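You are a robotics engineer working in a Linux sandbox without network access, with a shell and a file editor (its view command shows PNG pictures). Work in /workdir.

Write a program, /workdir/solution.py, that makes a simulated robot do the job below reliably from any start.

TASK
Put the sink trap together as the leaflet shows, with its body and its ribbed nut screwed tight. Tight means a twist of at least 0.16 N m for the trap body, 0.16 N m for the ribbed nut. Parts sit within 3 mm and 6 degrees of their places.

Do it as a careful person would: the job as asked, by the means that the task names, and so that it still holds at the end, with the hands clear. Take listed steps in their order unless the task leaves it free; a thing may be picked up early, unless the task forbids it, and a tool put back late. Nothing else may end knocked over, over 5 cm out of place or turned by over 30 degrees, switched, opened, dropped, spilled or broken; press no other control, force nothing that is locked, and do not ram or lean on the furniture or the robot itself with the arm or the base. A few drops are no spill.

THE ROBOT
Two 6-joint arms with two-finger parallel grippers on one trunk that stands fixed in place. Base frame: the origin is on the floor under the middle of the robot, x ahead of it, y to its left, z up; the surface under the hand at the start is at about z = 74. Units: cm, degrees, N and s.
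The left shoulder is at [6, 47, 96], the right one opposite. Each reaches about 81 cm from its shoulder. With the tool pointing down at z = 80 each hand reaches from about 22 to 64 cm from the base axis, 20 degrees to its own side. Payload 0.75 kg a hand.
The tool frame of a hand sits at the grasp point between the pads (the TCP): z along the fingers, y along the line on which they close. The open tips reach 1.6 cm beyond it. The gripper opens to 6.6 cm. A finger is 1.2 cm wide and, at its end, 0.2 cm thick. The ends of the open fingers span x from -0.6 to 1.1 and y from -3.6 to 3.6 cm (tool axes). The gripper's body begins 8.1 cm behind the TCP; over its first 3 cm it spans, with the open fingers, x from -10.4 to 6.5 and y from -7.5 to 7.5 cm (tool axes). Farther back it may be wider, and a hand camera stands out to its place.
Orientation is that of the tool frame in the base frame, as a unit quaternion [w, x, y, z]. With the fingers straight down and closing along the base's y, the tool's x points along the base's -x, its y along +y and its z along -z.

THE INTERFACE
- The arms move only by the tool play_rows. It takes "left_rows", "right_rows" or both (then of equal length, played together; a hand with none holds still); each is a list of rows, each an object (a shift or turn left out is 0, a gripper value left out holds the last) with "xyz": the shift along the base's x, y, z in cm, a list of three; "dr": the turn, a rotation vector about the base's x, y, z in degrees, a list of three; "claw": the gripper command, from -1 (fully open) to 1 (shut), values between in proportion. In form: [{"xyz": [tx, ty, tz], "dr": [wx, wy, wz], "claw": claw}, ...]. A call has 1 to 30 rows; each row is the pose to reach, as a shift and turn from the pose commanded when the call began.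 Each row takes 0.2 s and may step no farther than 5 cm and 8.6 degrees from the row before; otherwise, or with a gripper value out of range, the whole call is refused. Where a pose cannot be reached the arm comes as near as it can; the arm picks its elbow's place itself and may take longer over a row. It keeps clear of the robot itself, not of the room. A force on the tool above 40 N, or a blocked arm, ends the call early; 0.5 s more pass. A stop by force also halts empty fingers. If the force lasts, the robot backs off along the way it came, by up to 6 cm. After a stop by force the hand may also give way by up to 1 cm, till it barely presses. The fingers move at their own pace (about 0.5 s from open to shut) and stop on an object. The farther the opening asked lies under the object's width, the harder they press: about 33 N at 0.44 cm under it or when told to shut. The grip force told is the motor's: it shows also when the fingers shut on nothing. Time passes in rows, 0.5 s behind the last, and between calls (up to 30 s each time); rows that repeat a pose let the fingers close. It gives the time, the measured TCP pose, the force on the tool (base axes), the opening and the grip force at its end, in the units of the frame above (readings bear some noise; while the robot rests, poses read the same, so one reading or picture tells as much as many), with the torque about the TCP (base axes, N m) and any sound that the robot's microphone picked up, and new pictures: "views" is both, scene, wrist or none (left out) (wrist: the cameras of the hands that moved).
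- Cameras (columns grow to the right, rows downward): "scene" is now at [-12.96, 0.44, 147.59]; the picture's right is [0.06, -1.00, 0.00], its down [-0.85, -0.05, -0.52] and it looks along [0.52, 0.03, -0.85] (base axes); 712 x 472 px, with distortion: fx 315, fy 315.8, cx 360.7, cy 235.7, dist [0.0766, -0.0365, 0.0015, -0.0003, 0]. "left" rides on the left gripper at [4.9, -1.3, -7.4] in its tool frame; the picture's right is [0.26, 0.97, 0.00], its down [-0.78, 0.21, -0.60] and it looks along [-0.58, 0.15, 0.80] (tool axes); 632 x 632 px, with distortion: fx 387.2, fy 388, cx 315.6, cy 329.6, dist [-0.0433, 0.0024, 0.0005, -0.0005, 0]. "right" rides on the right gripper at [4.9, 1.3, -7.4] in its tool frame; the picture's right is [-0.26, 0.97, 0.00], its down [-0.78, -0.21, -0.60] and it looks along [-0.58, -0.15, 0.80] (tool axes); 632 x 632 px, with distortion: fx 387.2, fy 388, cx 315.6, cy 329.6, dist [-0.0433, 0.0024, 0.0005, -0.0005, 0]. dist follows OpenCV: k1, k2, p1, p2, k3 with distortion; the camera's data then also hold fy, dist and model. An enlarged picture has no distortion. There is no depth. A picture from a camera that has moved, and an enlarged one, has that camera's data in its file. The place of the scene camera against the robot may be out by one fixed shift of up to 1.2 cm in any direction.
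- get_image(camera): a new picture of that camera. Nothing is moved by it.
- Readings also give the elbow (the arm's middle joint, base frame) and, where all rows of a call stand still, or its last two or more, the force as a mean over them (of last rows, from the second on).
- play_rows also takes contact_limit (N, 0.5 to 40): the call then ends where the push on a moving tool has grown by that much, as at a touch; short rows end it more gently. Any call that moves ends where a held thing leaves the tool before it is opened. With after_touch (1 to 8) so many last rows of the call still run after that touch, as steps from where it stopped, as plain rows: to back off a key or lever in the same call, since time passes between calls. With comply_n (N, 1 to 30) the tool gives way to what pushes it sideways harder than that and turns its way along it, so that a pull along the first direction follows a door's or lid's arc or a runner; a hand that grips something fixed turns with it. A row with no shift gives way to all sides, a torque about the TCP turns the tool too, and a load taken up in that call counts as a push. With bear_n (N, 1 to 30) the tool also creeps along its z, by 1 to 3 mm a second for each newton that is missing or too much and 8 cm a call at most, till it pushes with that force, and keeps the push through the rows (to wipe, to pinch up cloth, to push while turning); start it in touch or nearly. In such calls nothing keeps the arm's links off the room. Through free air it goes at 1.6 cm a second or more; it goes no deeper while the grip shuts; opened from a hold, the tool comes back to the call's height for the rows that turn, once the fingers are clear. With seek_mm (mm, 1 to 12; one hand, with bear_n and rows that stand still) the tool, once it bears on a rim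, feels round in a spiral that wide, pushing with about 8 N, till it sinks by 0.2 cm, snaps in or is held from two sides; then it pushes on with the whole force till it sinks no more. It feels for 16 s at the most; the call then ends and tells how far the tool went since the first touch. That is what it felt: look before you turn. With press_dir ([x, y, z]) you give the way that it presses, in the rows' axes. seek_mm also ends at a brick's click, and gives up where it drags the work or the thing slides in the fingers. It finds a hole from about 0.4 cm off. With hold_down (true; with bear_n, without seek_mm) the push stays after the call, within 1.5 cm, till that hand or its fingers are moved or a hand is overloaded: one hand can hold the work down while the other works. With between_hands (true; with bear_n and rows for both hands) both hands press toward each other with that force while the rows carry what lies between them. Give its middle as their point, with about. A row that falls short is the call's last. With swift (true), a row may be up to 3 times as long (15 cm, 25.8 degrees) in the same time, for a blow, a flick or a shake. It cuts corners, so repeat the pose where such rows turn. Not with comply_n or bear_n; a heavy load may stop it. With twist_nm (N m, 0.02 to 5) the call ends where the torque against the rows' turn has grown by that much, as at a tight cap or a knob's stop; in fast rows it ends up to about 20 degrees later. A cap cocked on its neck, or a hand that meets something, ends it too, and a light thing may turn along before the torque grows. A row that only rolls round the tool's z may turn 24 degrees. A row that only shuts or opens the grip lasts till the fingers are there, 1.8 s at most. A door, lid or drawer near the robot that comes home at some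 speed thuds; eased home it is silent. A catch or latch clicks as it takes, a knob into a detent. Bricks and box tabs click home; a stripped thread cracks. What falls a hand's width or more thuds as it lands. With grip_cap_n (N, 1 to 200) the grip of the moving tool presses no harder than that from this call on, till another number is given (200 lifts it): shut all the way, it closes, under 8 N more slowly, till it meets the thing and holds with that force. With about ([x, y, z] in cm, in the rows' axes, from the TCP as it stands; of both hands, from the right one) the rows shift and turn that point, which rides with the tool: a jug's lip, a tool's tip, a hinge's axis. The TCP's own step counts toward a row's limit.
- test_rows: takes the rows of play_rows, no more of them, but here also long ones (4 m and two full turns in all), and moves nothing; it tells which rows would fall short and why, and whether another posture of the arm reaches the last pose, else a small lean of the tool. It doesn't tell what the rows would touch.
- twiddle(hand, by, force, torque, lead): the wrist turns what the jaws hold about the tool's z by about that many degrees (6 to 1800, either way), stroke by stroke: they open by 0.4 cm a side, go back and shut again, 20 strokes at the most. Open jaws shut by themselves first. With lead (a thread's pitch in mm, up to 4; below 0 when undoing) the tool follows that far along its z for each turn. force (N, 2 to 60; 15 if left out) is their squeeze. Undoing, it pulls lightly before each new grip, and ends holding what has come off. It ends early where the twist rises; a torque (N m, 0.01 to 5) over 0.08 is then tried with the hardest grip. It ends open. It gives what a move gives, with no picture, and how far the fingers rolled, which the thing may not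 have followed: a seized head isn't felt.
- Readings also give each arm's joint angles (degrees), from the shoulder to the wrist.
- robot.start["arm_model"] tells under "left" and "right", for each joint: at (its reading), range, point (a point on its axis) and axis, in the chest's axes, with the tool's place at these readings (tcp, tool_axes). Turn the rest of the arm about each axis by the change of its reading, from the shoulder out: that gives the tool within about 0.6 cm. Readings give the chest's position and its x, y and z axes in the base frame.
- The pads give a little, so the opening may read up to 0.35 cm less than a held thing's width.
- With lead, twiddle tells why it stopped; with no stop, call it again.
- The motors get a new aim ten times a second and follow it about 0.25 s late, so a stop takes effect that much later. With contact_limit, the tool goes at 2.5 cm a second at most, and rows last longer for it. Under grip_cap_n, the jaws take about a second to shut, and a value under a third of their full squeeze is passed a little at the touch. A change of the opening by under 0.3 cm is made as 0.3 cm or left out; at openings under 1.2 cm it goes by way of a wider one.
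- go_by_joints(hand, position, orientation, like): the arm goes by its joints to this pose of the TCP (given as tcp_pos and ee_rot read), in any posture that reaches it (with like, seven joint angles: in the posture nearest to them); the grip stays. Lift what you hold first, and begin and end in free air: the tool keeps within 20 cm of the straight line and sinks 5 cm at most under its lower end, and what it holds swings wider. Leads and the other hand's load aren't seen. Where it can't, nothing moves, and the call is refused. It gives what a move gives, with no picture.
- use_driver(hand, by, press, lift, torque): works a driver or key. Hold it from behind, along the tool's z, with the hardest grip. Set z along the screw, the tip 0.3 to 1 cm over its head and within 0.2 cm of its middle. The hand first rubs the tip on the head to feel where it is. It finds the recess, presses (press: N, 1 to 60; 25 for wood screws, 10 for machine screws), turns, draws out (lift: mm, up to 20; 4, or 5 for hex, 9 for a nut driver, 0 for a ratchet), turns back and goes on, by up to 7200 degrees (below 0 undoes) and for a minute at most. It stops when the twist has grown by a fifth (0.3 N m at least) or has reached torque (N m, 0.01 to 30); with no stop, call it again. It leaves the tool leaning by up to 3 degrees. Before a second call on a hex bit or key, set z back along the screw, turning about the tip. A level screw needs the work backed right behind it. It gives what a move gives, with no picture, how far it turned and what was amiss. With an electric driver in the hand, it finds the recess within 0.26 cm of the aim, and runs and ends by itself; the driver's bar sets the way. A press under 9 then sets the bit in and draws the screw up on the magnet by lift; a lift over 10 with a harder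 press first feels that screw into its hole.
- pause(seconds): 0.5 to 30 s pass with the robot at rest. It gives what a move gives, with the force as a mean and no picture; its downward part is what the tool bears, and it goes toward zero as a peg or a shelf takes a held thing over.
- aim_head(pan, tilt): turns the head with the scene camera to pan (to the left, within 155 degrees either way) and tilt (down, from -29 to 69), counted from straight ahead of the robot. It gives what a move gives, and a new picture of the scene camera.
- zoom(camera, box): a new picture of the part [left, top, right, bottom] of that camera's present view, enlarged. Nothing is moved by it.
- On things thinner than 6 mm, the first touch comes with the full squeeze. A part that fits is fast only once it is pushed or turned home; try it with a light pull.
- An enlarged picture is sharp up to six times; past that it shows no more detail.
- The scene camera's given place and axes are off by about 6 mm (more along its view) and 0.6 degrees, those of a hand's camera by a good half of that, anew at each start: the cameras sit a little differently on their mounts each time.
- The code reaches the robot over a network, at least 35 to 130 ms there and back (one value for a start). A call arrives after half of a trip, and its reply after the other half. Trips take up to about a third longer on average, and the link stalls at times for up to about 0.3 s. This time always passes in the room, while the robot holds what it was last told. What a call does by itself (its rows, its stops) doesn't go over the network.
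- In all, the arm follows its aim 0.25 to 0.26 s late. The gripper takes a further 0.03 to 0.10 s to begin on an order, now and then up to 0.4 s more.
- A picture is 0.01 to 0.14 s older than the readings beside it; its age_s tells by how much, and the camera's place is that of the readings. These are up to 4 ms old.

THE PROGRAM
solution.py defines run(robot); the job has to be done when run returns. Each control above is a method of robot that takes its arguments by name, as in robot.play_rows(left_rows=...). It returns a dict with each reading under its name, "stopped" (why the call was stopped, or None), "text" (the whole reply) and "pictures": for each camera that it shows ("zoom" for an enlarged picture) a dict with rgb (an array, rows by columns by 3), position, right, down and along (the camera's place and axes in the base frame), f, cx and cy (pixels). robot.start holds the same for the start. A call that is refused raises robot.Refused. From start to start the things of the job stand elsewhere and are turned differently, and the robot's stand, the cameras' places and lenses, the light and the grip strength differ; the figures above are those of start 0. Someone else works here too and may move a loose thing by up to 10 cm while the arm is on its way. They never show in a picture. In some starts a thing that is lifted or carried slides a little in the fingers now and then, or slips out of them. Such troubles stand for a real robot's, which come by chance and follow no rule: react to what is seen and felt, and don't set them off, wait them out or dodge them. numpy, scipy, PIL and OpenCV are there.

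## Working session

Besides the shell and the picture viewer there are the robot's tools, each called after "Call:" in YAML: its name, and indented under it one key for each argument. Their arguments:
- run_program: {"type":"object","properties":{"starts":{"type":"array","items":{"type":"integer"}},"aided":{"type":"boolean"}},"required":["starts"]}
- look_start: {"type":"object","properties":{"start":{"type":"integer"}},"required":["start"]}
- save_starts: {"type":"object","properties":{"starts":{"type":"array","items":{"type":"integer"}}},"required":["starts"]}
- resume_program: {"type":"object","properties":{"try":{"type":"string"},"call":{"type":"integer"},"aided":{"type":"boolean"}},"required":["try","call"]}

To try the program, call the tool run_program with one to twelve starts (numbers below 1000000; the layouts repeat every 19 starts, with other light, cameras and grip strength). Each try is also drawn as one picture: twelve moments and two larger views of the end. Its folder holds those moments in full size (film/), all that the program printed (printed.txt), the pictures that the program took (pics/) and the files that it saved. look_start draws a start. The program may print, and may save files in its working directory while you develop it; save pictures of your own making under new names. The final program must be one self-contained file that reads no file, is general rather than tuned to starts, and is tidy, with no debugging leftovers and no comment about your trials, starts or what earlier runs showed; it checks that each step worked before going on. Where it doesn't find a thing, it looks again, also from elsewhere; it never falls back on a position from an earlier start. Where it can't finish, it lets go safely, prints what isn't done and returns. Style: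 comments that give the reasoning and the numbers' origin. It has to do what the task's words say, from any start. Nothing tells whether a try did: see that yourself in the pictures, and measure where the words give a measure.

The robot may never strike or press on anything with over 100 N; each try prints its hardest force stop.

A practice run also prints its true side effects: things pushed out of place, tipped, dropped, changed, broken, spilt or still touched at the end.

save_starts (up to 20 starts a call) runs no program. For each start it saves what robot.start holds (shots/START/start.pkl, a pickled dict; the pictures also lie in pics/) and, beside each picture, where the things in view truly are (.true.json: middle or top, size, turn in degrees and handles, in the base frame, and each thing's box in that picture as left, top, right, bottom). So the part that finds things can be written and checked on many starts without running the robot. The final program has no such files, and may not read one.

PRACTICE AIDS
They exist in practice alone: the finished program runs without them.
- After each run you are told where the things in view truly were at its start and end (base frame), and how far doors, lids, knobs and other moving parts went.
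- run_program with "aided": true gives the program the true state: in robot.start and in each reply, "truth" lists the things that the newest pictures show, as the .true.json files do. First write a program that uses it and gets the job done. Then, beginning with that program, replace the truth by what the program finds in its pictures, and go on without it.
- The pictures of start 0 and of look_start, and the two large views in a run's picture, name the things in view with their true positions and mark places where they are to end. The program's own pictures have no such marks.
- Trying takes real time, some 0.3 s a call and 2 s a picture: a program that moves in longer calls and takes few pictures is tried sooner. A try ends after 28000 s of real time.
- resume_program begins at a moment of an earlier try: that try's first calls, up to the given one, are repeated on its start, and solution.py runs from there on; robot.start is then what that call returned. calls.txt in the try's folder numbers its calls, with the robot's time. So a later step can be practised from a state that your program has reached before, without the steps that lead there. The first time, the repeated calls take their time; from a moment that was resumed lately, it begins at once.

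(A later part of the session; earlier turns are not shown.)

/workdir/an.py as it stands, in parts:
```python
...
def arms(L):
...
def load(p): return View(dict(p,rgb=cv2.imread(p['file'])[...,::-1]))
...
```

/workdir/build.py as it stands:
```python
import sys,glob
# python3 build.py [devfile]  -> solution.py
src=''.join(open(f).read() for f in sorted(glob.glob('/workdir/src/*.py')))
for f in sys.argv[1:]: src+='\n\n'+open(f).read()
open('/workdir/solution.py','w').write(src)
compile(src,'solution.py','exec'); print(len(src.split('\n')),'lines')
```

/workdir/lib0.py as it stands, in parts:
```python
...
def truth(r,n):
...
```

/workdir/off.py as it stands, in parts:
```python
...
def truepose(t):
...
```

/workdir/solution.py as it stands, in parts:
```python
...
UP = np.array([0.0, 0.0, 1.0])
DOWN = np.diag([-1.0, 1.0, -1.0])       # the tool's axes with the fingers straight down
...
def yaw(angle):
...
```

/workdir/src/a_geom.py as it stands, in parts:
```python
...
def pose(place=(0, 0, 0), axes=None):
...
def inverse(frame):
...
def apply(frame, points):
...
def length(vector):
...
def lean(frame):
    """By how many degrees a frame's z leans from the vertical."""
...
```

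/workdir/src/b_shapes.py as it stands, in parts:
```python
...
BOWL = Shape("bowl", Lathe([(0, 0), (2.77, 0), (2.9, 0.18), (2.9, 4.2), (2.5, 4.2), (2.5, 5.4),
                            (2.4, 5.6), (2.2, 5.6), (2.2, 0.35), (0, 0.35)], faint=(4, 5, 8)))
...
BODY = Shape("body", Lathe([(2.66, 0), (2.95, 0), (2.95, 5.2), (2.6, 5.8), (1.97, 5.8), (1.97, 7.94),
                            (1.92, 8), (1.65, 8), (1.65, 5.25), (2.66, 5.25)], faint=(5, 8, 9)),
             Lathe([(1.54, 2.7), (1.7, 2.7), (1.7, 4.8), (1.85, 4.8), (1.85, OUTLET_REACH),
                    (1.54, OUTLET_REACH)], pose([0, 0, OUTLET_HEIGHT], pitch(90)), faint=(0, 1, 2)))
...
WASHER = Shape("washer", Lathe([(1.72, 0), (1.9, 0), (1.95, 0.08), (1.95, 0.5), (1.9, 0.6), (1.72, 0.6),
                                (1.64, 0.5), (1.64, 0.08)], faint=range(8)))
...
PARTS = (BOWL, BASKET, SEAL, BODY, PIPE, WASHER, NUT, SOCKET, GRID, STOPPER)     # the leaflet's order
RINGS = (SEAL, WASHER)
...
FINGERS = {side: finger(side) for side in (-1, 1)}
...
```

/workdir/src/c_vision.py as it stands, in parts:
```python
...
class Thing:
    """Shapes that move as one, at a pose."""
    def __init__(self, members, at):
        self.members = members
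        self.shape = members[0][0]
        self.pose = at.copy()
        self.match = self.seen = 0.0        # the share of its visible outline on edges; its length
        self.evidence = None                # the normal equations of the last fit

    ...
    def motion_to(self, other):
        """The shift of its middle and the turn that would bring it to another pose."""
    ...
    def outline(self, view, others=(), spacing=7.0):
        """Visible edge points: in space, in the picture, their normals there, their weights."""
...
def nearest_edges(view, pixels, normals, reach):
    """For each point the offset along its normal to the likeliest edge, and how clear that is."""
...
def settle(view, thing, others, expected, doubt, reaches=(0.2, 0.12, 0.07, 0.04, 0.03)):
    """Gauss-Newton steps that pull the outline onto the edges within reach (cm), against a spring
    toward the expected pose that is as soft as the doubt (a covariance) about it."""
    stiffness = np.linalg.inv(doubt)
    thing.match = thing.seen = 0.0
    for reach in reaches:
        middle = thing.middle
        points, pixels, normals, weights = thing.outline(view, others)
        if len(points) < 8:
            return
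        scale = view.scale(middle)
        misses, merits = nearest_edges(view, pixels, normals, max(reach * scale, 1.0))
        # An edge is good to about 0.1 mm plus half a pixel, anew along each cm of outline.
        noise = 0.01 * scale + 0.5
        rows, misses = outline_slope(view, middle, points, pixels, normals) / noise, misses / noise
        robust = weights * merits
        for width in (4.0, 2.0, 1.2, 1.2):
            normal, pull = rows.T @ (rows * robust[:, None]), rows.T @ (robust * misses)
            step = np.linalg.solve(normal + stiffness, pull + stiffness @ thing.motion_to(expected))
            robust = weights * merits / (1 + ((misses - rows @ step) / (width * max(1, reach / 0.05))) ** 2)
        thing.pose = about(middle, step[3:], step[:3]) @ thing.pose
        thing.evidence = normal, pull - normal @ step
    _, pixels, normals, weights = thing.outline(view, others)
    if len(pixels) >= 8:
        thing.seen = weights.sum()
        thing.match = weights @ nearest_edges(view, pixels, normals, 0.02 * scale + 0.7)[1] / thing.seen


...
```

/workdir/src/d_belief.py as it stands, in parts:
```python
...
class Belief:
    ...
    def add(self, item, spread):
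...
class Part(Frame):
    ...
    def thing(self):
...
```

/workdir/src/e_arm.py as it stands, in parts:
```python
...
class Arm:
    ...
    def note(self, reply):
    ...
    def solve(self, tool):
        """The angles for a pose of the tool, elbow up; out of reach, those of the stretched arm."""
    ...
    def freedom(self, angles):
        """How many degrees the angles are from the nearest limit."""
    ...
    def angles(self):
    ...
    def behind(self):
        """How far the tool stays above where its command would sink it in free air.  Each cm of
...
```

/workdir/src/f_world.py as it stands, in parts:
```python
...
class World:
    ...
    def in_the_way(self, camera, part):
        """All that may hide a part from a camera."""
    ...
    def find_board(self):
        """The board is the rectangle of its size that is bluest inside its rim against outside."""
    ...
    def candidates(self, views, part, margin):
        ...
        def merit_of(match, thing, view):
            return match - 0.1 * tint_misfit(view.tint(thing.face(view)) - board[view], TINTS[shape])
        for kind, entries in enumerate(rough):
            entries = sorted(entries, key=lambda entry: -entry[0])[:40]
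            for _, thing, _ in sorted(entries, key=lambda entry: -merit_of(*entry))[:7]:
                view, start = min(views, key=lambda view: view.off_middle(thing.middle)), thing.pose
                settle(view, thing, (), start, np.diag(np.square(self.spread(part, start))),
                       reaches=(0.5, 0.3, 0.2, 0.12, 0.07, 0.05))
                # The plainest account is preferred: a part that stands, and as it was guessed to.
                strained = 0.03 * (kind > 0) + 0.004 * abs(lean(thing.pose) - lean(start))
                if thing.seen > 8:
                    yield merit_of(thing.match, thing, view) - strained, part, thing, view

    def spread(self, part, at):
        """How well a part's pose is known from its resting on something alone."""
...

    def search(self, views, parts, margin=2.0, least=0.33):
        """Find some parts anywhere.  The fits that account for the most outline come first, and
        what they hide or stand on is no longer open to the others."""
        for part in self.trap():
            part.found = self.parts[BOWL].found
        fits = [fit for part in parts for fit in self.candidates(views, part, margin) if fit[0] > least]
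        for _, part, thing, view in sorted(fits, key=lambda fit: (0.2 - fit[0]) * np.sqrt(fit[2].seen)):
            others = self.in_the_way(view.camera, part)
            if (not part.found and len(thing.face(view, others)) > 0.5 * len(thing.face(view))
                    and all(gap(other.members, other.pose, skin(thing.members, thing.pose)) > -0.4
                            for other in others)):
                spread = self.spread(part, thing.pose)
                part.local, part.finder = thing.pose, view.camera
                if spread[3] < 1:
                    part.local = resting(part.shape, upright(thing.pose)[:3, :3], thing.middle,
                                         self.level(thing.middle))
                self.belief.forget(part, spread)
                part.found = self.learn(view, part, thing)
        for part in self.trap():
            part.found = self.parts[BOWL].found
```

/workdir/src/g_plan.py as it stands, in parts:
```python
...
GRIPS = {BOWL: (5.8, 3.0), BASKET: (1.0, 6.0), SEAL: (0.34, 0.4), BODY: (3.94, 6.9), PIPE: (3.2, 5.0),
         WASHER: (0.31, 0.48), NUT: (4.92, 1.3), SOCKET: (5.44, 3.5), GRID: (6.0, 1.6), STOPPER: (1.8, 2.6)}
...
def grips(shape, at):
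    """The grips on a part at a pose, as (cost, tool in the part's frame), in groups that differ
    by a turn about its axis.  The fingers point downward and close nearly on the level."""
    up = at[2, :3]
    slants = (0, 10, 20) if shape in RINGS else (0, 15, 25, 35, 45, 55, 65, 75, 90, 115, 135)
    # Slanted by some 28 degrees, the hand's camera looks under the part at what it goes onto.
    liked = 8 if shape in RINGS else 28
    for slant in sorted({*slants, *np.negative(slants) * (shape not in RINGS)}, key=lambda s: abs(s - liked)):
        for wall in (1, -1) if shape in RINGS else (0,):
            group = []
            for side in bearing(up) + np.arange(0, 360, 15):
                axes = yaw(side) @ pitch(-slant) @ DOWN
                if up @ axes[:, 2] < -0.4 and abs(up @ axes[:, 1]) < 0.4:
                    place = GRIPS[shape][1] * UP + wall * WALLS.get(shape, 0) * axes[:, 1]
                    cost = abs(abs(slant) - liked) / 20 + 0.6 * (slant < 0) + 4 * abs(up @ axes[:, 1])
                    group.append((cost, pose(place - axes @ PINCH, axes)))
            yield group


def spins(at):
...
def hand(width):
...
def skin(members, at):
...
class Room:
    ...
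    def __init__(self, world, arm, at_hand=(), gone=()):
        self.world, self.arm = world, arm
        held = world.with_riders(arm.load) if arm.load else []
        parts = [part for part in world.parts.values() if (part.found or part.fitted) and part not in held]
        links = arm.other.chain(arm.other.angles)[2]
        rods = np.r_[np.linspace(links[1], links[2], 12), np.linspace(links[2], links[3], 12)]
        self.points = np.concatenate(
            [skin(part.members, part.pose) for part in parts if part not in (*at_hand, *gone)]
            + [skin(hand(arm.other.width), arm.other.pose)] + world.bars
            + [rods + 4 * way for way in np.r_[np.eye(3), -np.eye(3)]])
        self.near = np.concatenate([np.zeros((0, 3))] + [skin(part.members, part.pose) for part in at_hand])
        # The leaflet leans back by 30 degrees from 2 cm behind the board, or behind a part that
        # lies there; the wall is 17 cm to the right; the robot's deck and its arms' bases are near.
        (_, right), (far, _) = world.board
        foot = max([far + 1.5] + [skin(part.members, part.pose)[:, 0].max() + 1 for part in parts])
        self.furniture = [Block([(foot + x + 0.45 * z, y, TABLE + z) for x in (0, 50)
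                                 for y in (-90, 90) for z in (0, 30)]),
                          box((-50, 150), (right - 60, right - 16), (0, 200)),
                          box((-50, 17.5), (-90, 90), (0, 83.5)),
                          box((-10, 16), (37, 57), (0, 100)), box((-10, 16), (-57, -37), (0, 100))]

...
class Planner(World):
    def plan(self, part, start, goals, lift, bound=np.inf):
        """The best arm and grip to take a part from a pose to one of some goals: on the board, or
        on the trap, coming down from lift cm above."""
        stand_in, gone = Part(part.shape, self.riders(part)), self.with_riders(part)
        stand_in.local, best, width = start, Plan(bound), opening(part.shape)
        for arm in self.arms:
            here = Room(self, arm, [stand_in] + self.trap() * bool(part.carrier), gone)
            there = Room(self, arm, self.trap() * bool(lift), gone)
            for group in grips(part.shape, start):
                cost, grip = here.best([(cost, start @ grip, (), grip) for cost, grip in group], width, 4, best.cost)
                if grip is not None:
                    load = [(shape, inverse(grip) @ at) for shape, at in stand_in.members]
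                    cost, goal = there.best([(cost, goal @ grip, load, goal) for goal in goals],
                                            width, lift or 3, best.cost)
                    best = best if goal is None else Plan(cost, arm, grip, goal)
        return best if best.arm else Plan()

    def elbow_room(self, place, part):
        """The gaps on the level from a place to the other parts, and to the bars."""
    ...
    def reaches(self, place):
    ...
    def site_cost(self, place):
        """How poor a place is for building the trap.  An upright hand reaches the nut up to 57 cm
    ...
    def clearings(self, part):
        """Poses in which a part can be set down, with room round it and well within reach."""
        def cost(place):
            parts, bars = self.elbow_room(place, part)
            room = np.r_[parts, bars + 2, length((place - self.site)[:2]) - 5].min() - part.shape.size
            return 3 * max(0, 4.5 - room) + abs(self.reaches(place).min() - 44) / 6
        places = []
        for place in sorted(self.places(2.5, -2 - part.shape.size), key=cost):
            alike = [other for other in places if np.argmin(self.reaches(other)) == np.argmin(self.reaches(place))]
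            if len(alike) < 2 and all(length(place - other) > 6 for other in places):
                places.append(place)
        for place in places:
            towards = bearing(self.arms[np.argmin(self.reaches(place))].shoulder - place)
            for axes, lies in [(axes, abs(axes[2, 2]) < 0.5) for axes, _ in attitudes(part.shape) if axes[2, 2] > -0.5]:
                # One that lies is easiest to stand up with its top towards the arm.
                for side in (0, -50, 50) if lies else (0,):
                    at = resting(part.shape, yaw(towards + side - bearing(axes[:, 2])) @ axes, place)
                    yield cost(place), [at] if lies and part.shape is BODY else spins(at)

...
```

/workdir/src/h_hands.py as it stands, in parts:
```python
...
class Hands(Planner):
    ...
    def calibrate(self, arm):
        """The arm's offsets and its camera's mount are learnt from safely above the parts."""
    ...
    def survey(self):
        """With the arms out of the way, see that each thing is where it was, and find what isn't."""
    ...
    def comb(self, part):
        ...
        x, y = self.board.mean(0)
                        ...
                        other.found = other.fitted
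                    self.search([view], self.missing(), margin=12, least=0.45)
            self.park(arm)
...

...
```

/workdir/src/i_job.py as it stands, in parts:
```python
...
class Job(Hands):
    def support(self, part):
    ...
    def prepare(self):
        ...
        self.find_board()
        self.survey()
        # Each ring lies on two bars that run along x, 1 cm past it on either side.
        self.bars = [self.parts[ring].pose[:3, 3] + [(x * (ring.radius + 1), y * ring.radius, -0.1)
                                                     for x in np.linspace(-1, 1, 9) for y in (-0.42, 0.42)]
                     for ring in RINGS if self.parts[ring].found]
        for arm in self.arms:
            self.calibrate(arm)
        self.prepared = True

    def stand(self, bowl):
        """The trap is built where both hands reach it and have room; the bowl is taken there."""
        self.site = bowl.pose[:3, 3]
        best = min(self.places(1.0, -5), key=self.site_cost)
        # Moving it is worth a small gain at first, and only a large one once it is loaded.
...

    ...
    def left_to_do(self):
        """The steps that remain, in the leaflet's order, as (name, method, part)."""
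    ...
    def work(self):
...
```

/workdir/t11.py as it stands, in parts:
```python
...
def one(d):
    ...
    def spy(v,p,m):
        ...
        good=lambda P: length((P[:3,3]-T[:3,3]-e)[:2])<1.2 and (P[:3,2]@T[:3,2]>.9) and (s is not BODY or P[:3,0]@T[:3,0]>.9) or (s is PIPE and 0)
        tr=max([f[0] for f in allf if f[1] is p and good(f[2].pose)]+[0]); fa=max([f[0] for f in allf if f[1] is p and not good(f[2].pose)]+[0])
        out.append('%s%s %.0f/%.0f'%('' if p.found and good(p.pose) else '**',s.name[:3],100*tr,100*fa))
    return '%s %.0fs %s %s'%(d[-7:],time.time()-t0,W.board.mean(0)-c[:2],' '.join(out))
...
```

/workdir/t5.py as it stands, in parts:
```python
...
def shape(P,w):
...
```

```bash
cd /workdir && python3 - <<'E'
p='/workdir/src/c_vision.py'; s=open(p).read()
s=s.replace('''        thing.seen = weights.sum()
        thing.match = weights @ nearest_edges(view, pixels, normals, 0.02 * scale + 0.7)[1] / thing.seen
''','''        merits = nearest_edges(view, pixels, normals, 0.02 * scale + 0.7)[1]
        thing.seen, thing.match = weights.sum(), weights @ merits / weights.sum()
        ways = weights * (normals @ [np.cos(np.arange(8) * np.pi / 8), np.sin(np.arange(8) * np.pi / 8)]).T ** 4
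        thing.least_match = (ways @ merits / (ways.sum(1) + 1e-9)).min()
''')
s=s.replace('''        self.evidence = None                # the normal''','''        self.least_match = 0.0              # that share among the edges that run the worst way
        self.evidence = None                # the normal''')
open(p,'w').write(s)
p='/workdir/src/f_world.py'; s=open(p).read()
s=s.replace('''                # The plainest account is preferred: a part that stands, and as it was guessed to.
                strained = 0.03 * (kind > 0) + 0.004 * abs(lean(thing.pose) - lean(start))
                if thing.seen > 8:
                    yield merit_of(thing.match, thing, view) - strained, part, thing, view
''','''                # The plainest account is preferred: a part that stands, and as it was guessed to.
                # Long edges, as the board's, fit a lying part's sides but not its ends.
                strained = 0.05 * (kind > 0 and shape is not BODY) + 0.004 * abs(lean(thing.pose) - lean(start))
                if thing.seen > 8:
                    yield merit_of((thing.match + thing.least_match) / 2, thing, view) - strained, part, thing, view
''')
s=s.replace("margin=2.0, least=0.33","margin=2.0, least=0.27")
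open(p,'w').write(s)
p='/workdir/src/h_hands.py'; s=open(p).read()
s=s.replace("least=0.45","least=0.38"); open(p,'w').write(s)
s=open('t11.py').read()
s=s.replace("tr=max([f[0] for","tr=max([(f[0]-.2)*f[2].seen**.5 for").replace("fa=max([f[0] for","fa=max([(f[0]-.2)*f[2].seen**.5 for").replace("100*tr,100*fa))","10*tr,10*fa)+('' if p.found and good(p.pose) else '(%s %s %.0f)'%(p.found,p.pose[:3,3]-T[:3,3]-e,lean(p.pose))))")
open('t11.py','w').write(s)
E
export OMP_NUM_THREADS=1 OPENBLAS_NUM_THREADS=1; time python3 t11.py
```

```text
start38 21s [0. 1.] bow 39/9 bas 28/2 sea 41/0 bod 38/10 pip 22/13 was 22/0 nut 35/16 soc 30/9 gri 32/11 sto 30/11
start39 20s [-0.5 -1.5] bow 41/12 bas 24/8 sea 40/0 bod 42/12 pip 27/12 was 22/0 nut 38/12 soc 37/9 gri 24/13 sto 30/0
start40 22s [-0.5  0. ] bow 40/8 bas 24/2 sea 45/6 bod 25/8 pip 19/15 was 25/0 nut 30/14 soc 30/6 gri 24/8 sto 34/0
start41 21s [ 2. -1.] bow 29/13 bas 28/20 sea 41/4 bod 25/4 pip 29/13 was 19/0 nut 29/12 soc 33/3 gri 30/15 sto 27/0
start42 20s [0.5 0. ] bow 34/11 bas 24/3 sea 39/0 bod 31/17 pip 25/7 was 24/0 nut 22/16 soc 36/13 gri 22/5 sto 24/2
start43 20s [ 0.5 -2. ] bow 36/10 bas 24/5 sea 36/4 bod 28/0 pip 28/12 was 20/0 nut 35/7 soc 35/5 gri 33/7 sto 27/7
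start44 20s [-0.5 -1.5] bow 41/6 bas 27/6 sea 41/0 bod 41/20 pip 27/12 was 22/0 nut 32/11 soc 37/11 gri 31/4 sto 29/0
start45 20s [0.5 2. ] bow 40/7 bas 27/9 sea 40/0 bod 21/21 pip 29/9 was 20/0 nut 35/11 soc 37/8 gri 27/11 sto 27/9
start46 21s [ 1.  -0.5] bow 40/15 bas 30/17 sea 42/10 bod 39/24 pip 32/14 was 19/0 nut 35/11 soc 40/10 gri 32/9 sto 31/14
start47 21s [-1.  -0.5] bow 44/15 bas 22/5 sea 42/0 bod 27/16 pip 23/6 was 23/0 nut 40/4 soc 40/10 gri 26/7 sto 31/11
real	2m3.834s
user	3m23.718s
sys	0m0.739s
```

```bash
cd /workdir && cat > t13.py <<'E'
exec(open('off.py').read())
from multiprocessing import Pool
class Fake:
    class Refused(Exception): pass
    def __init__(s,n):
        s.start=pickle.load(open(f'shots/{n}/start.pkl','rb')); s.truth={}
        for f in glob.glob(f'shots/{n}/pics/*.true.json'):
            d=json.load(open(f))
            for t in (d if isinstance(d,list) else d.get('things',d)): s.truth.setdefault(t['name'].split()[-1],t)
    def aim_head(s,**k): return s.start
def world(n):
    r=Fake(n); W=Job(r); T=r.truth; c=np.array(T['board']['centre']); W.board=np.array([c[:2]-[16,43],c[:2]+[16,43]])
    for s,p in W.parts.items(): p.local=truepose(T[s.name]); p.found=True
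    W.bars=[W.parts[ring].pose[:3,3]+[(x*(ring.radius+1),y*ring.radius,-.1) for x in np.linspace(-1,1,9) for y in (-.42,.42)] for ring in RINGS]
    for a in W.arms: a.read=a.solve(a.parking); a.parked=True
    return W
def slant(g): return np.degrees(np.arctan2(g[2,0],-g[2,2]))
def sim(W,shapes=PARTS[1:]):
    out=[]
    class Done(Exception): pass
    def pick(part,plan):
        out.append('%s:%s%.0f/%.1f'%(part.shape.name[:3],plan.arm.side[0],slant(plan.grip),plan.cost)); W.last=plan; raise Done
    def shift(part,plan):
        if not plan.arm: out.append('**FAIL '+part.shape.name); raise Trouble
        out.append('[%s:%s%.0f/%.1f->%.0f,%.0f l%.0f]'%(part.shape.name[:3],plan.arm.side[0],slant(plan.grip),plan.cost,*plan.goal[:2,3],lean(plan.goal))); part.local=plan.goal
    W.pick,W.shift=pick,shift; bowl=W.parts[BOWL]
    try:
        for k in range(3):
            if not bowl.fitted: W.stand(bowl)
        out.append('site %.1f'%W.site_cost(W.site))
        for s in shapes:
            p=W.parts[s]
            for k in range(3):
                try: W.add(p)
                except Done:
                    p.local=inverse(W.support(p).pose)@W.last.goal; p.local[2,3]=JOINTS[s][2]-THREADS.get(s,0); p.carrier=W.support(p); p.fitted=True
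                    if s in THREADS:
                        a=W.arms[np.argmin(W.reaches(p.pose[:3,3]))]; out.append('fr%.0f'%a.freedom(a.solve(pose(apply(p.pose,(GRIPS[s][1]+4.15+.9)*UP),DOWN))*[1,1,1,1,1,0]))
                    break
    except Trouble: pass
    return ' '.join(out)
def one(n):
    t0=time.time(); o=sim(world(n)); return '%d %.0fs %s'%(n,time.time()-t0,o)
if __name__=='__main__':
  with Pool(2) as p:
    for l in p.map(one,[int(a) for a in sys.argv[1:]] or range(19)): print(l)
E
export OMP_NUM_THREADS=1 OPENBLAS_NUM_THREADS=1; time python3 t13.py
```

```text
0 2s [bow:l-25/2.1->27,-2 l0] site 0.0 bas:l-25/1.0 sea:l-10/3.3 bod:l55/5.7 fr35 pip:l-25/0.4 was:r-20/5.2 nut:r-15/1.0 fr36 soc:r-25/0.2 gri:r-25/0.7 sto:r-25/0.6
1 3s [bow:r-25/2.0->40,-3 l0] site 2.2 bas:l-25/0.7 sea:l-10/3.4 bod:l-65/7.0 fr19 pip:l-15/0.8 was:r-20/5.2 nut:r-25/0.9 fr19 soc:r-25/0.7 gri:l-25/0.7 sto:r-25/0.6
2 2s [bow:r-25/2.3->32,-4 l0] site 0.7 bas:l-25/0.9 sea:l-10/3.3 bod:l-55/4.7 fr34 pip:r-35/0.5 was:r-20/5.4 nut:r-25/0.7 fr34 soc:r-25/0.5 gri:r-25/0.9 sto:r-15/0.9
3 3s [bow:r-25/1.9->43,-5 l0] site 6.2 bas:l-25/0.6 sea:r-10/3.5 bod:l75/7.8 fr18 pip:l-25/0.3 was:r-20/5.3 nut:r-25/0.5 fr16 soc:r-25/0.8 gri:r-25/0.7 sto:r-15/0.7
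4 4s [bow:r-25/2.0->43,-4 l0] site 4.0 bas:l-25/0.9 sea:l-20/4.0 [bod:l90/11.0->51,33 l90] bod:l35/4.7 fr17 pip:l-25/0.2 was:r-20/5.2 nut:r-25/3.6 fr15 soc:r-25/0.6 gri:l-25/1.0 sto:r-25/0.8
5 2s [bow:r-25/2.1->32,1 l0] site 0.4 bas:l-25/0.5 sea:l-10/3.3 bod:l35/3.6 fr28 pip:l-25/0.4 was:r-20/5.3 nut:r-25/0.7 fr28 soc:r-25/0.2 gri:r-15/0.8 sto:r-25/0.5
6 2s [bow:r-25/1.9->32,5 l0] site 1.4 bas:l-25/0.9 sea:l-10/3.4 bod:l-65/4.8 fr35 pip:l-25/0.3 was:r-20/5.2 nut:r-25/0.8 fr36 soc:r-25/0.5 gri:r-25/0.7 sto:r-25/0.2
7 3s [bow:r-15/2.4->27,-3 l0] site 0.1 bas:l-25/1.0 sea:l-10/3.3 [bod:l90/12.3->44,21 l90] bod:l35/4.8 fr37 pip:l-25/0.7 was:r-20/5.7 nut:r-25/0.9 fr37 soc:r-25/0.5 gri:r-25/0.6 sto:r-25/0.6
8 2s [bow:r-25/2.2->37,-3 l0] site 2.5 bas:l-25/0.5 sea:l-10/3.4 bod:r-65/4.8 fr26 pip:l-25/0.2 was:r-20/5.4 nut:r-25/1.3 fr26 soc:r-25/0.6 gri:r-25/0.8 sto:r-25/0.5
9 2s [bow:r-25/1.8->32,2 l0] site 1.7 bas:l-25/0.5 sea:l-10/3.3 bod:l-55/4.5 fr30 pip:l-25/0.5 was:r-20/5.3 nut:r-25/0.8 fr30 soc:r-25/0.5 gri:r-35/1.8 sto:r-25/0.2
10 2s [bow:r-25/2.1->41,3 l0] site 2.5 bas:l-25/0.7 sea:l-10/3.4 bod:l35/2.6 fr19 pip:l-35/3.0 was:r-20/5.3 nut:r-25/1.3 fr18 soc:r-25/0.6 gri:r-25/0.8 sto:r-25/0.3
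11 3s [bow:l-25/2.3->27,-8 l0] site 1.8 bas:l-25/0.9 sea:l-10/3.3 bod:l65/7.3 fr45 pip:l-25/0.2 was:r-20/5.8 nut:r-25/0.8 fr46 soc:r-25/0.2 gri:l-25/0.8 sto:r-25/0.5
12 2s [bow:l-25/1.9->32,0 l0] site 0.0 bas:l-25/0.5 sea:l-10/3.4 bod:l-75/5.7 fr26 pip:l-25/0.2 was:r-20/5.6 nut:r-25/0.7 fr26 soc:r-25/0.2 gri:r-25/0.6 sto:r-25/0.5
13 3s [bow:r-25/1.8->32,-0 l0] site 0.0 bas:l-25/0.8 sea:l-10/3.3 bod:l-90/7.3 fr26 pip:l-25/0.2 was:r-20/5.3 nut:r-25/1.0 fr26 soc:r-25/0.5 gri:r-25/0.6 sto:r-25/0.3
14 2s [bow:r-25/2.6->27,-2 l0] site 0.0 bas:l-25/0.9 sea:l-10/3.3 bod:l-75/5.7 fr35 pip:l-25/0.3 was:r-20/5.7 nut:r-25/0.7 fr35 soc:r-25/0.2 gri:l-25/0.4 sto:r-25/0.7
15 2s [bow:r-25/2.3->32,-4 l0] site 0.7 bas:l-25/0.9 sea:l-10/3.3 bod:l-55/5.6 fr34 pip:l-25/0.3 was:r-20/5.4 nut:r-25/0.4 fr34 soc:r-25/0.2 gri:r-25/0.7 sto:r-25/0.5
16 4s [bow:l-35/3.8->42,6 l0] site 5.2 bas:l-25/0.9 sea:l-10/3.4 bod:l-90/8.5 fr23 pip:l-25/0.2 **FAIL washer
17 2s [bow:r-25/2.0->27,4 l0] site 0.1 bas:l-25/1.0 sea:l-10/3.3 bod:l35/3.3 fr39 pip:l-25/0.5 was:r-20/5.2 nut:r-25/0.9 fr39 soc:r-15/1.0 gri:r-25/0.7 sto:r-25/0.6
18 2s [bow:r-15/2.6->32,-5 l0] site 0.8 bas:l-25/0.9 sea:l-10/3.3 bod:l-65/4.8 fr35 pip:l-25/1.1 was:r-20/5.3 nut:r-15/0.9 fr36 soc:l-25/0.2 gri:r-25/0.7 sto:r-25/0.5
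real	0m23.452s
user	0m44.887s
sys	0m0.107s
```

```bash
cd /workdir && python3 - <<'E'
p='/workdir/src/g_plan.py'; s=open(p).read()
s=s.replace('''            + [skin(hand(arm.other.width), arm.other.pose)] + world.bars
''','''            + [skin(hand(arm.other.width), arm.other.pose)]
            + world.bars * (not at_hand or at_hand[0].shape not in RINGS)
''')
a=s.index("        def cost(place):"); b=s.index("        for place in places:\n            towards")
s=s[:a]+'''        def crowding(place):
            parts, bars = self.elbow_room(place, part)
            room = np.r_[parts, bars + 2, length((place - self.site)[:2]) - 5].min() - part.shape.size
            return 3 * max(0, 4 - room)
        free = [(crowding(place), self.reaches(place), place) for place in self.places(2.5, -1.5 - part.shape.size)]
        places = []
        for whose in ([0], [1], [0, 1]) * 2:        # 44 cm from a shoulder is the most comfortable
            cost, _, place = min(free, key=lambda entry: entry[0] + np.abs(entry[1][whose] - 44).max() / 6)
            free = [entry for entry in free if length(entry[2] - place) > 5]
            places.append((cost, place))
'''+s[b:]
s=s.replace("        for place in places:\n            towards","        for cost, place in places:\n            towards").replace("yield cost(place), [at]","yield cost, [at]")
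open(p,'w').write(s)
E
export OMP_NUM_THREADS=1 OPENBLAS_NUM_THREADS=1; time python3 t13.py 0 4 7 13 16
cat > rec.py <<'E'
# ---- dev only: recorder / checkpoints / logging
import pickle, os, glob, io, traceback, time as _time
np.set_printoptions(precision=2,suppress=True,linewidth=220)
DRAW=False
def LOG(*a): print(*a,file=open('out.txt','a'))
class Rec:
    def __init__(s,robot):
        s.r=robot; s.start=robot.start; s.Refused=robot.Refused; s.log=[]; s.truth={}; s.n=0; s.t=0; s.fmax=0; s.keep('start',{},robot.start)
    def keep(s,name,kw,r):
        c=dict(r); c['pictures']={k:{a:b for a,b in p.items() if a!='rgb'} for k,p in r.get('pictures',{}).items()}; c.pop('text',None)
        s.log.append((name,kw,c)); s.t=r.get('time_s',s.t)
        for t in r.get('truth') or []: s.truth[t['name'].split()[-1]]=dict(t,n=s.n)
        for l in (r.get('text') or '').split('\n'):
            if any(w in l for w in ('sound','heard','thud','crack','click')) or (l.startswith('stopped') and 'torque grew' not in l): LOG('  !!',s.n,name,l[:200])
    def __getattr__(s,name):
        def call(**kw):
            s.n+=1
            try: r=getattr(s.r,name)(**kw)
            except s.Refused as e: LOG('  !! refused',s.n,name,str(e)[:300]); raise
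            s.keep(name,kw,r); return r
        return call
    def save(s): pickle.dump(s.log,open('log.pkl','wb'))
def _named():
    d={k:v for k,v in globals().items() if isinstance(v,(Shape,type))}
    d['F1'],d['F-1']=FINGERS[1],FINGERS[-1]; return d
def checkpoint(W,label):
    W.arms[0].call(W.robot.pause,seconds=0.5)
    ids={id(v):k for k,v in _named().items() if not isinstance(v,type) or v.__module__==World.__module__}; ids[id(W.robot)]='robot'
    class P(pickle.Pickler):
        def persistent_id(s,o): return ids.get(id(o))
        def reducer_override(s,o):
            if id(type(o)) in ids and not isinstance(o,type):
                d=dict(o.__dict__)
                if isinstance(o,View): d['_edges']={}; d['_layers']={}; d['rgb']=None
                return object.__new__,(type(o),),d
            return NotImplemented
    r=W.robot; key='%.2f_%.2f_%.2f'%(r.t,*r.log[-1][2]['left_tcp_pos'][:2])
    P(open(f'state_{key}.pkl','wb')).dump((W,r.truth,r.n)); LOG('== %s  t %.1f n %d (call %d)'%(label,r.t,r.n,len(r.log)-1))
def restore(robot):
    if not robot.start.get('time_s'): return None
    key='%.2f_%.2f_%.2f'%(robot.start['time_s'],*robot.start['left_tcp_pos'][:2]); fs=sorted(glob.glob(f'/workdir/runs/*/state_{key}.pkl'))
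    if not fs: fs=sorted(glob.glob('/workdir/runs/*/state_%.2f_*.pkl'%robot.start['time_s']))
    d=_named(); d['robot']=robot
    class U(pickle.Unpickler):
        def persistent_load(s,k): return d[k]
    W,T,n=U(open(fs[-1],'rb')).load(); robot.truth={**T,**robot.truth}; robot.n=n
    for a in W.arms: a.note(robot.start)
    return W
def tr(W,*names):
    return ' '.join('%s%s t%d z%.1f%s'%(n[:4],t['centre'][:2],t['tilt'],t['foot_top_z'][0],'' if W.robot.n-t['n']<4 else '?') for n in names for t in [W.robot.truth.get(n)] if t)
def _wrap(cls,name):
    def deco(f):
        old=getattr(cls,name); setattr(cls,name,lambda self,*a,**k: f(old,self,*a,**k))
    return deco
@_wrap(World,'fit')
def _(old,self,view,part):
    t=old(self,view,part); self._fit=t and (t.match,t.seen); return t
@_wrap(World,'measure')
def _(old,self,view,part):
    before=part.pose; ok=old(self,view,part); d=Thing(part.members,before).motion_to(part.pose)
    LOG('     m',self.robot.n,view.camera.name,part.shape.name,{True:'+',False:'-',None:'?'}[ok],'%.2f/%.0f'%(self._fit or (0,0)),d[:3],'rot %.1f lean %.1f'%(length(d[3:]),lean(part.pose)),part.pose[:3,3])
    view.pose=view.camera.pose
    if DRAW or ok is False:
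        im=cv2.cvtColor(view.rgb,cv2.COLOR_RGB2BGR)
        for u,v in part.thing().outline(view,self.in_the_way(view.camera,part))[1]: cv2.circle(im,(int(u*8),int(v*8)),6,(0,0,255),-1,16,3)
        cv2.imwrite('m%04d_%s_%s.jpg'%(self.robot.n,view.camera.name,part.shape.name),im)
    return ok
@_wrap(World,'search')
def _(old,self,views,parts,**k):
    old(self,views,parts,**k)
    if parts: LOG('  search',self.robot.n,*['%s%s l%.0f'%(p.shape.name[:4],p.pose[:2,3],lean(p.pose)) if p.found else '**'+p.shape.name for p in parts])
@_wrap(Arm,'shift')
def _(old,self,steps,**k):
    old(self,steps,**k)
    if getattr(self,'_goal',None) is not None:
        self._trace.append('%.0f,%.0f,%.0f(%.0f|%.0f)'%(*(100*(self._goal[0]-apply(self.pose,self._goal[1]))@yaw(self.angles[0])),100*self.behind(),self.force[2]))
@_wrap(Arm,'glide')
def _(old,self,goal,point,**k):
    self._goal=(goal,point); self._trace=['%.0f,%.0f,%.0f(|%.0f)'%(*(100*(goal-apply(self.pose,point))@yaw(self.angles[0])),self.force[2])]
    ok=old(self,goal,point,**k); self._goal=None
    LOG('    glide',self.robot.n,ok,*self._trace); return ok
@_wrap(Hands,'pick')
def _(old,self,part,plan):
    g=plan.grip; LOG('  pick',part.shape.name,plan.arm.side,'cost %.1f slant %.0f'%(plan.cost,-np.degrees(np.arctan2(g[2,0],-g[2,2]))),'q',plan.arm.solve(part.pose@g).round(0),'->',plan.arm.solve(plan.goal@g).round(0),plan.goal[:3,3],tr(self,part.shape.name))
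    old(self,part,plan); LOG('  held',self.robot.n,plan.arm.width,'lean %.1f'%lean(part.pose),tr(self,part.shape.name))
@_wrap(Job,'aim')
def _(old,self,arm):
    old(self,arm); p=arm.load; s=self.support(p); rel=inverse(s.pose)@p.pose
    LOG('   aim',self.robot.n,rel[:3,3]@s.pose[:3,:3].T@yaw(arm.angles[0]),'lean %.1f'%lean(rel),tr(self,p.shape.name,s.shape.name))
@_wrap(Job,'inspect')
def _(old,self,part,cameras):
    old(self,part,cameras); LOG('  inspect',self.robot.n,part.shape.name,part.found,part.fitted,part.local[:3,3],'lean %.1f'%lean(part.local),tr(self,part.shape.name,self.support(part).shape.name))
@_wrap(Job,'stroke')
def _(old,self,arm,part,way):
    k=len(self.robot.log); t=old(self,arm,part,way)
    LOG('  stroke',self.robot.n,way,'%.2f'%t,*['%.0f:%.2f/%.0f'%(c[arm.side+'_joint angles'][6],c[arm.side+'_torque'][2],length(c[arm.side+'_force'])) for _,_,c in self.robot.log[k:]]); return t
@_wrap(Job,'advance')
def _(old,self,troubled):
    checkpoint(self,self.left_to_do()[0][0]+(' (again)' if troubled else ''))
    try: old(self,troubled)
    except Trouble as e: LOG('  TROUBLE',self.robot.n,e); raise
@_wrap(Job,'prepare')
def _(old,self):
    old(self); LOG('  board',self.board.mean(0),tr(self,'board'),*[a.offset.value for a in self.arms])
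    LOG('  errors',*['%s%s'%(s.name[:3],(p.pose[:2,3]-self.robot.truth[s.name]['centre'][:2]).round(1)) for s,p in self.parts.items() if s.name in self.robot.truth and s is not BODY])
_Job=Job
def run(robot):
    robot=Rec(robot); t0=_time.time()
    try:
        job=restore(robot) or Job(robot); job.work()
        print('left:',[n for n,_,_ in job.left_to_do()][:1],'twists',[round(job.parts[s].tight,2) for s in THREADS],'calls',robot.n,'t',robot.t,'real %.0f'%(_time.time()-t0))
    except Exception: LOG(traceback.format_exc()); print(traceback.format_exc()[-600:])
    finally: robot.save()
E
cat > lg.sh <<'E'
#!/bin/bash
# lg.sh RUNDIR-suffix [pattern to drop] : compact log
d=$(ls -d /workdir/runs/*$1 | tail -1); echo $d; grep -v "${2:-^     m \|^    glide}" $d/out.txt | cut -c1-${W:-200} | tail -${N:-100}
E
chmod +x lg.sh; python3 build.py rec.py
```

```text
0 2s [bow:l-25/2.1->27,-2 l0] site 0.0 bas:l-25/1.0 sea:l-10/0.4 bod:l55/5.7 fr35 pip:l-25/0.4 was:r-10/0.3 nut:r-15/1.0 fr36 soc:r-25/0.2 gri:r-25/0.7 sto:r-25/0.6
4 5s [bow:r-25/2.0->43,-4 l0] site 4.0 bas:l-25/0.9 sea:l-20/1.2 [bod:l90/11.0->45,21 l90] bod:l35/4.7 fr17 pip:l-25/0.2 was:r-10/0.6 nut:r-25/3.6 fr15 soc:r-25/0.6 gri:l-25/1.0 sto:r-25/0.8
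7 5s [bow:r-15/2.4->27,-3 l0] site 0.1 bas:l-25/1.0 sea:l-10/0.4 [bod:l90/12.1->41,9 l90] bod:l35/4.6 fr37 pip:l-25/0.7 was:r-10/0.4 nut:r-25/0.9 fr37 soc:r-25/0.5 gri:r-25/0.6 sto:r-25/0.6
13 3s [bow:r-25/1.8->32,-0 l0] site 0.0 bas:l-25/0.8 sea:l-10/0.4 bod:l-90/7.3 fr26 pip:l-25/0.2 was:r-10/0.3 nut:r-25/1.0 fr26 soc:r-25/0.5 gri:r-25/0.6 sto:r-25/0.3
16 5s [bow:l-35/3.8->42,6 l0] site 5.2 bas:l-25/0.9 sea:l-10/0.4 bod:l-90/8.5 fr23 pip:l-25/0.2 **FAIL washer
2062 lines
real	0m11.657s
user	0m19.114s
sys	0m0.066s
```

```bash
cd /workdir && cat > t14.py <<'E'
exec(open('t13.py').read().split("if __name__")[0])
W=world(16); print(sim(W,PARTS[1:5])); p=W.parts[WASHER]; s=W.support(p)
goals=spins(s.pose@pose(9.2*UP)); lift=W.top()[2]+2-goals[0][2,3]; print(lift,W.reaches(s.pose[:3,3]))
for cost,stops in W.clearings(p):
    a=W.plan(p,p.pose,stops,0); b=W.plan(p,stops[0],goals,lift); print(cost,stops[0][:3,3],a.cost,a.arm and a.arm.side,b.cost)
E
python3 t14.py
```

```text
[bow:l-35/3.8->42,6 l0] site 5.2 bas:l-25/0.9 sea:l-10/0.4 bod:l-90/8.5 fr23 pip:l-25/0.2
1.2999999999999972 [54.61 64.02]
0 [49.58 41.04 74.8 ] inf None 1.319769828233308
0 [ 42.74 -23.21  74.8 ] 1.9822174139899653 right inf
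0 [51.86 -0.97 74.8 ] 8.207252372017518 right inf
0 [45.02 26.21 74.8 ] inf None 1.3196459542992496
0 [ 40.46 -18.27  74.8 ] 1.9814809624485799 right inf
0 [56.42  1.5  74.8 ] inf None inf
```

```bash
cd /workdir && python3 - <<'E'
p='/workdir/src/g_plan.py'; s=open(p).read()
s=s.replace("slants = (0, 10, 20) if","slants = (0, 10, 20, 30) if"); open(p,'w').write(s)
p='/workdir/src/i_job.py'; s=open(p).read()
s=s.replace('''        for arm in self.arms:
            self.calibrate(arm)
        self.prepared''','''        self.prepared''')
s=s.replace('''        self.survey()
        # Each ring''','''        self.survey()
        for arm in self.arms:
            self.calibrate(arm)
        self.find_board()       # the scene camera's error is known by now, too
        self.survey()
        # Each ring''')
s=s.replace("self.places(1.0, -5)","self.places(1.0, -4.2)")
open(p,'w').write(s)
E
export OMP_NUM_THREADS=1 OPENBLAS_NUM_THREADS=1; python3 t13.py 16 3 8 4; python3 build.py rec.py
```

```text
16 3s [bow:l-35/3.8->41,5 l0] site 4.5 bas:l-25/0.9 sea:l-10/0.4 bod:l-90/8.5 fr24 pip:l-25/0.3 was:r-20/1.2 nut:r-25/0.7 fr24 soc:r-25/0.6 gri:r-35/0.6 sto:r-25/0.5
3 3s [bow:r-25/1.9->43,4 l0] site 6.0 bas:l-25/0.6 sea:l-10/0.4 bod:l75/7.1 fr18 pip:l-25/0.3 was:r-30/1.8 nut:r-25/0.5 fr15 soc:l-25/0.4 gri:r-25/0.8 sto:r-35/1.4
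8 1s [bow:r-25/2.1->36,-3 l0] site 2.0 bas:l-25/0.5 sea:l-10/0.4 bod:r55/4.5 fr26 pip:l-25/0.2 was:r-10/0.4 nut:r-15/0.9 fr26 soc:r-25/0.6 gri:r-25/0.8 sto:r-25/0.5
4 4s [bow:r-25/2.0->43,-4 l0] site 4.1 bas:l-25/0.9 sea:l-20/1.2 [bod:l90/11.0->45,21 l90] bod:l35/4.7 fr18 pip:l-25/0.2 was:r-10/0.6 nut:r-25/3.5 fr16 soc:r-25/0.6 gri:l-25/0.9 sto:r-25/0.9
2064 lines
```

Call:
run_program:
  starts: [19,20,21,26]
  aided: true

```text
start 19: the program ran to its end; ended at 1401 s after 732 calls; force stops 0; side effects: none; picture: runs/040_start19/film.png
truly, at the start (base frame, cm): dirt basket middle [37.0, 23.5, 78.2], turned -110.0 degrees; trap seal middle [29.5, 11.5, 75.8], turned -90.0 degrees; inlet pipe middle [50.6, 2.9, 79.0], turned 33.0 degrees; pipe washer middle [29.5, -18.5, 75.9], turned -90.0 degrees; waste socket middle [49.8, -4.6, 76.8], turned 69.0 degrees; waste grid middle [39.1, -20.7, 75.7], turned 122.0 degrees; waste stopper middle [40.8, -41.9, 76.4], turned 60.0 degrees; trap body middle [37.2, 7.7, 77.4], turned -85.0 degrees; ribbed nut middle [48.6, -31.0, 75.9], turned 177.0 degrees; trap bowl middle [42.0, -3.5, 77.6], turned -90.0 degrees; prep board middle [38.0, -3.5, 74.8], turned -90.0 degrees; leaflet middle [67.9, 5.2, 87.3], turned -92.0 degrees
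truly, at the end (base frame, cm): trap seal middle [25.5, -4.3, 79.2], turned 168.0 degrees; inlet pipe middle [25.4, -4.3, 89.4], turned -66.0 degrees; pipe washer middle [43.1, 26.5, 75.1], turned 56.0 degrees; waste socket middle [49.8, -4.6, 76.8], turned 70.0 degrees; waste grid middle [39.1, -20.7, 75.7], turned 122.0 degrees; waste stopper middle [40.8, -41.9, 76.4], turned 60.0 degrees; trap body middle [24.3, -3.5, 83.4], turned 145.0 degrees; ribbed nut middle [48.6, -31.0, 75.9], turned 177.0 degrees
To fit the washer: the washer isn't in its place.
To fit the washer: the washer isn't to be found.
To fit the washer: the fingers didn't get the washer.
To fit the washer: the washer isn't to be found.
To fit the washer: the washer isn't to be found.
To fit the washer: the washer isn't to be found.
To fit the washer: the washer isn't seen over the pipe.
To fit the washer: the pipe isn't where it was.
left: ['fit the washer'] twists [0.26, 0.0] calls 732 t 1400.7 real 1267

start 20: the program ran to its end; ended at 1196 s after 652 calls; force stops 0; side effects: none; picture: runs/040_start20/film.png
truly, at the start (base frame, cm): dirt basket middle [45.5, 9.1, 78.2], turned 125.0 degrees; trap seal middle [29.5, 16.5, 75.8], turned -90.0 degrees; inlet pipe middle [51.0, 40.2, 79.0], turned 58.0 degrees; pipe washer middle [29.5, -13.5, 75.9], turned -90.0 degrees; waste socket middle [52.3, -27.9, 76.8], turned -42.0 degrees; waste grid middle [30.1, 0.6, 75.7], turned -37.0 degrees; waste stopper middle [30.3, -20.6, 76.4], turned 95.0 degrees; trap body middle [49.1, 17.2, 77.4], turned 6.0 degrees; ribbed nut middle [28.4, -29.5, 75.9], turned 14.0 degrees; trap bowl middle [42.0, 1.5, 77.6], turned -90.0 degrees; prep board middle [38.0,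 1.5, 74.8], turned -90.0 degrees; leaflet middle [68.3, 0.1, 87.3], turned -98.0 degrees
truly, at the end (base frame, cm): trap seal middle [39.8, -3.1, 79.2], turned -119.0 degrees; inlet pipe middle [39.8, -3.2, 89.4], turned -3.0 degrees; pipe washer middle [39.5, -2.8, 93.5], turned -103.0 degrees; waste socket middle [52.3, -27.9, 76.8], turned -42.0 degrees; waste grid middle [30.1, 0.6, 75.7], turned -37.0 degrees; waste stopper middle [30.3, -20.6, 76.4], turned 95.0 degrees; trap body middle [40.9, -2.3, 83.4], turned 38.0 degrees; ribbed nut middle [28.4, -29.5, 75.9], turned 14.0 degrees
To fit the washer: the washer isn't in its place.
To fit the washer: the washer isn't to be found.
To fit the washer: the washer isn't to be found.
To fit the washer: the washer isn't to be found.
To fit the washer: the washer isn't to be found.
To fit the washer: the washer isn't to be found.
left: ['fit the washer'] twists [0.26, 0.0] calls 652 t 1195.9 real 1115

start 21: the program ran to its end; ended at 1987 s after 1276 calls; force stops 3, the hardest at 54 N; side effects: bt cup tipped; bt cup on the floor; bt basket on the floor; picture: runs/040_start21/film.png
truly, at the start (base frame, cm): dirt basket middle [39.8, 22.8, 78.2], turned 151.0 degrees; trap seal middle [34.5, 6.5, 75.8], turned -90.0 degrees; inlet pipe middle [56.2, -3.0, 79.0], turned -78.0 degrees; pipe washer middle [34.5, -23.5, 75.9], turned -90.0 degrees; waste socket middle [42.4, -47.5, 76.8], turned -65.0 degrees; waste grid middle [55.4, -38.7, 75.7], turned 102.0 degrees; waste stopper middle [35.2, -14.9, 76.4], turned -168.0 degrees; trap body middle [56.4, 21.6, 77.4], turned -147.0 degrees; ribbed nut middle [43.8, -38.8, 75.9], turned 164.0 degrees; trap bowl middle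 [47.0, -8.5, 77.6], turned -90.0 degrees; prep board middle [43.0, -8.5, 74.8], turned -90.0 degrees; leaflet middle [70.8, -16.8, 87.3], turned -91.0 degrees
truly, at the end (base frame, cm): inlet pipe middle [56.1, -3.1, 79.0], turned -78.0 degrees; pipe washer middle [34.4, -23.6, 75.9], turned -90.0 degrees; waste socket middle [42.3, -47.6, 76.8], turned -64.0 degrees; waste grid middle [55.3, -38.8, 75.7], turned 102.0 degrees; waste stopper middle [41.0, -0.9, 76.4], turned 74.0 degrees; ribbed nut middle [43.7, -38.9, 75.9], turned 164.0 degrees
To screw the body tight: the body doesn't get tight.
To screw the body tight: the body doesn't get tight.
To screw the body tight: the body doesn't get tight.
To screw the body tight: the body doesn't get tight.
To stand the bowl: the right arm was stopped (stopped in row 11 (right hand): the force on the tool passed its limit at 54 N (the readings are from after the stop); the commanded pose is now the measured one).
To stand the bowl: the right arm was stopped (stopped in row 11 (right hand): the force on the tool passed its limit at 52 N (the readings are from after the stop); the commanded pose is now the measured one).
To stand the bowl: the right arm was stopped (stopped in row 11 (right hand): the force on the tool passed its limit at 51 N (the readings are from after the stop); the commanded pose is now the measured one).
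To stand the bowl: the bowl isn't to be found.
left: ['stand the bowl'] twists [0.0, 0.0] calls 1276 t 1986.9 real 2584

start 26: the program ran to its end; ended at 2530 s after 1460 calls; force stops 0; side effects: none; picture: runs/040_start26/film.png
truly, at the start (base frame, cm): dirt basket middle [42.5, 31.5, 78.2], turned -172.0 degrees; trap seal middle [29.5, 16.5, 75.8], turned -90.0 degrees; inlet pipe middle [31.1, 6.2, 79.0], turned -109.0 degrees; pipe washer middle [29.5, -13.5, 75.9], turned -90.0 degrees; waste socket middle [41.6, -7.5, 76.8], turned -117.0 degrees; waste grid middle [46.1, -27.4, 75.7], turned -132.0 degrees; waste stopper middle [34.8, -24.7, 76.4], turned -126.0 degrees; trap body middle [51.2, 38.6, 77.4], turned 83.0 degrees; ribbed nut middle [30.3, -39.1, 75.9], turned 147.0 degrees; trap bowl middle [42.0, 1.5, 77.6], turned -90.0 degrees; prep board middle [38.0, 1.5, 74.8], turned -90.0 degrees; leaflet middle [66.5, -8.0, 87.3], turned -92.0 degrees
truly, at the end (base frame, cm): inlet pipe middle [36.9, 1.9, 76.4], turned -46.0 degrees; pipe washer middle [24.3, -10.9, 87.7], turned -95.0 degrees; waste socket middle [41.5, -7.6, 76.8], turned -117.0 degrees; waste grid middle [46.0, -27.5, 75.7], turned -132.0 degrees; waste stopper middle [34.7, -24.8, 76.4], turned -126.0 degrees; trap body middle [23.4, -11.7, 83.4], turned -132.0 degrees; ribbed nut middle [38.4, -16.6, 75.9], turned -152.0 degrees; trap bowl middle [24.3, -10.6, 77.6], turned 43.0 degrees
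To screw the body tight: the body doesn't get tight.
To screw the body tight: the body doesn't get tight.
To screw the body tight: the body doesn't get tight.
To fit the washer: the washer isn't in its place.
To fit the washer: the washer isn't seen in the fingers.
To fit the washer: the nut isn't seen over the pipe.
To fit the nut: the nut isn't seen over the pipe.
To fit the nut: the nut isn't seen over the pipe.
To fit the nut: the nut isn't seen over the pipe.
To fit the nut: the bowl isn't where it was.
To stand the bowl: there is no way to move the bowl.
To stand the bowl: there is no way to move the bowl.
To stand the bowl: there is no way to move the bowl.
To stand the bowl: there is no way to move the bowl.
left: ['stand the bowl'] twists [0.26, 0.0] calls 1460 t 2529.9 real 2717
```

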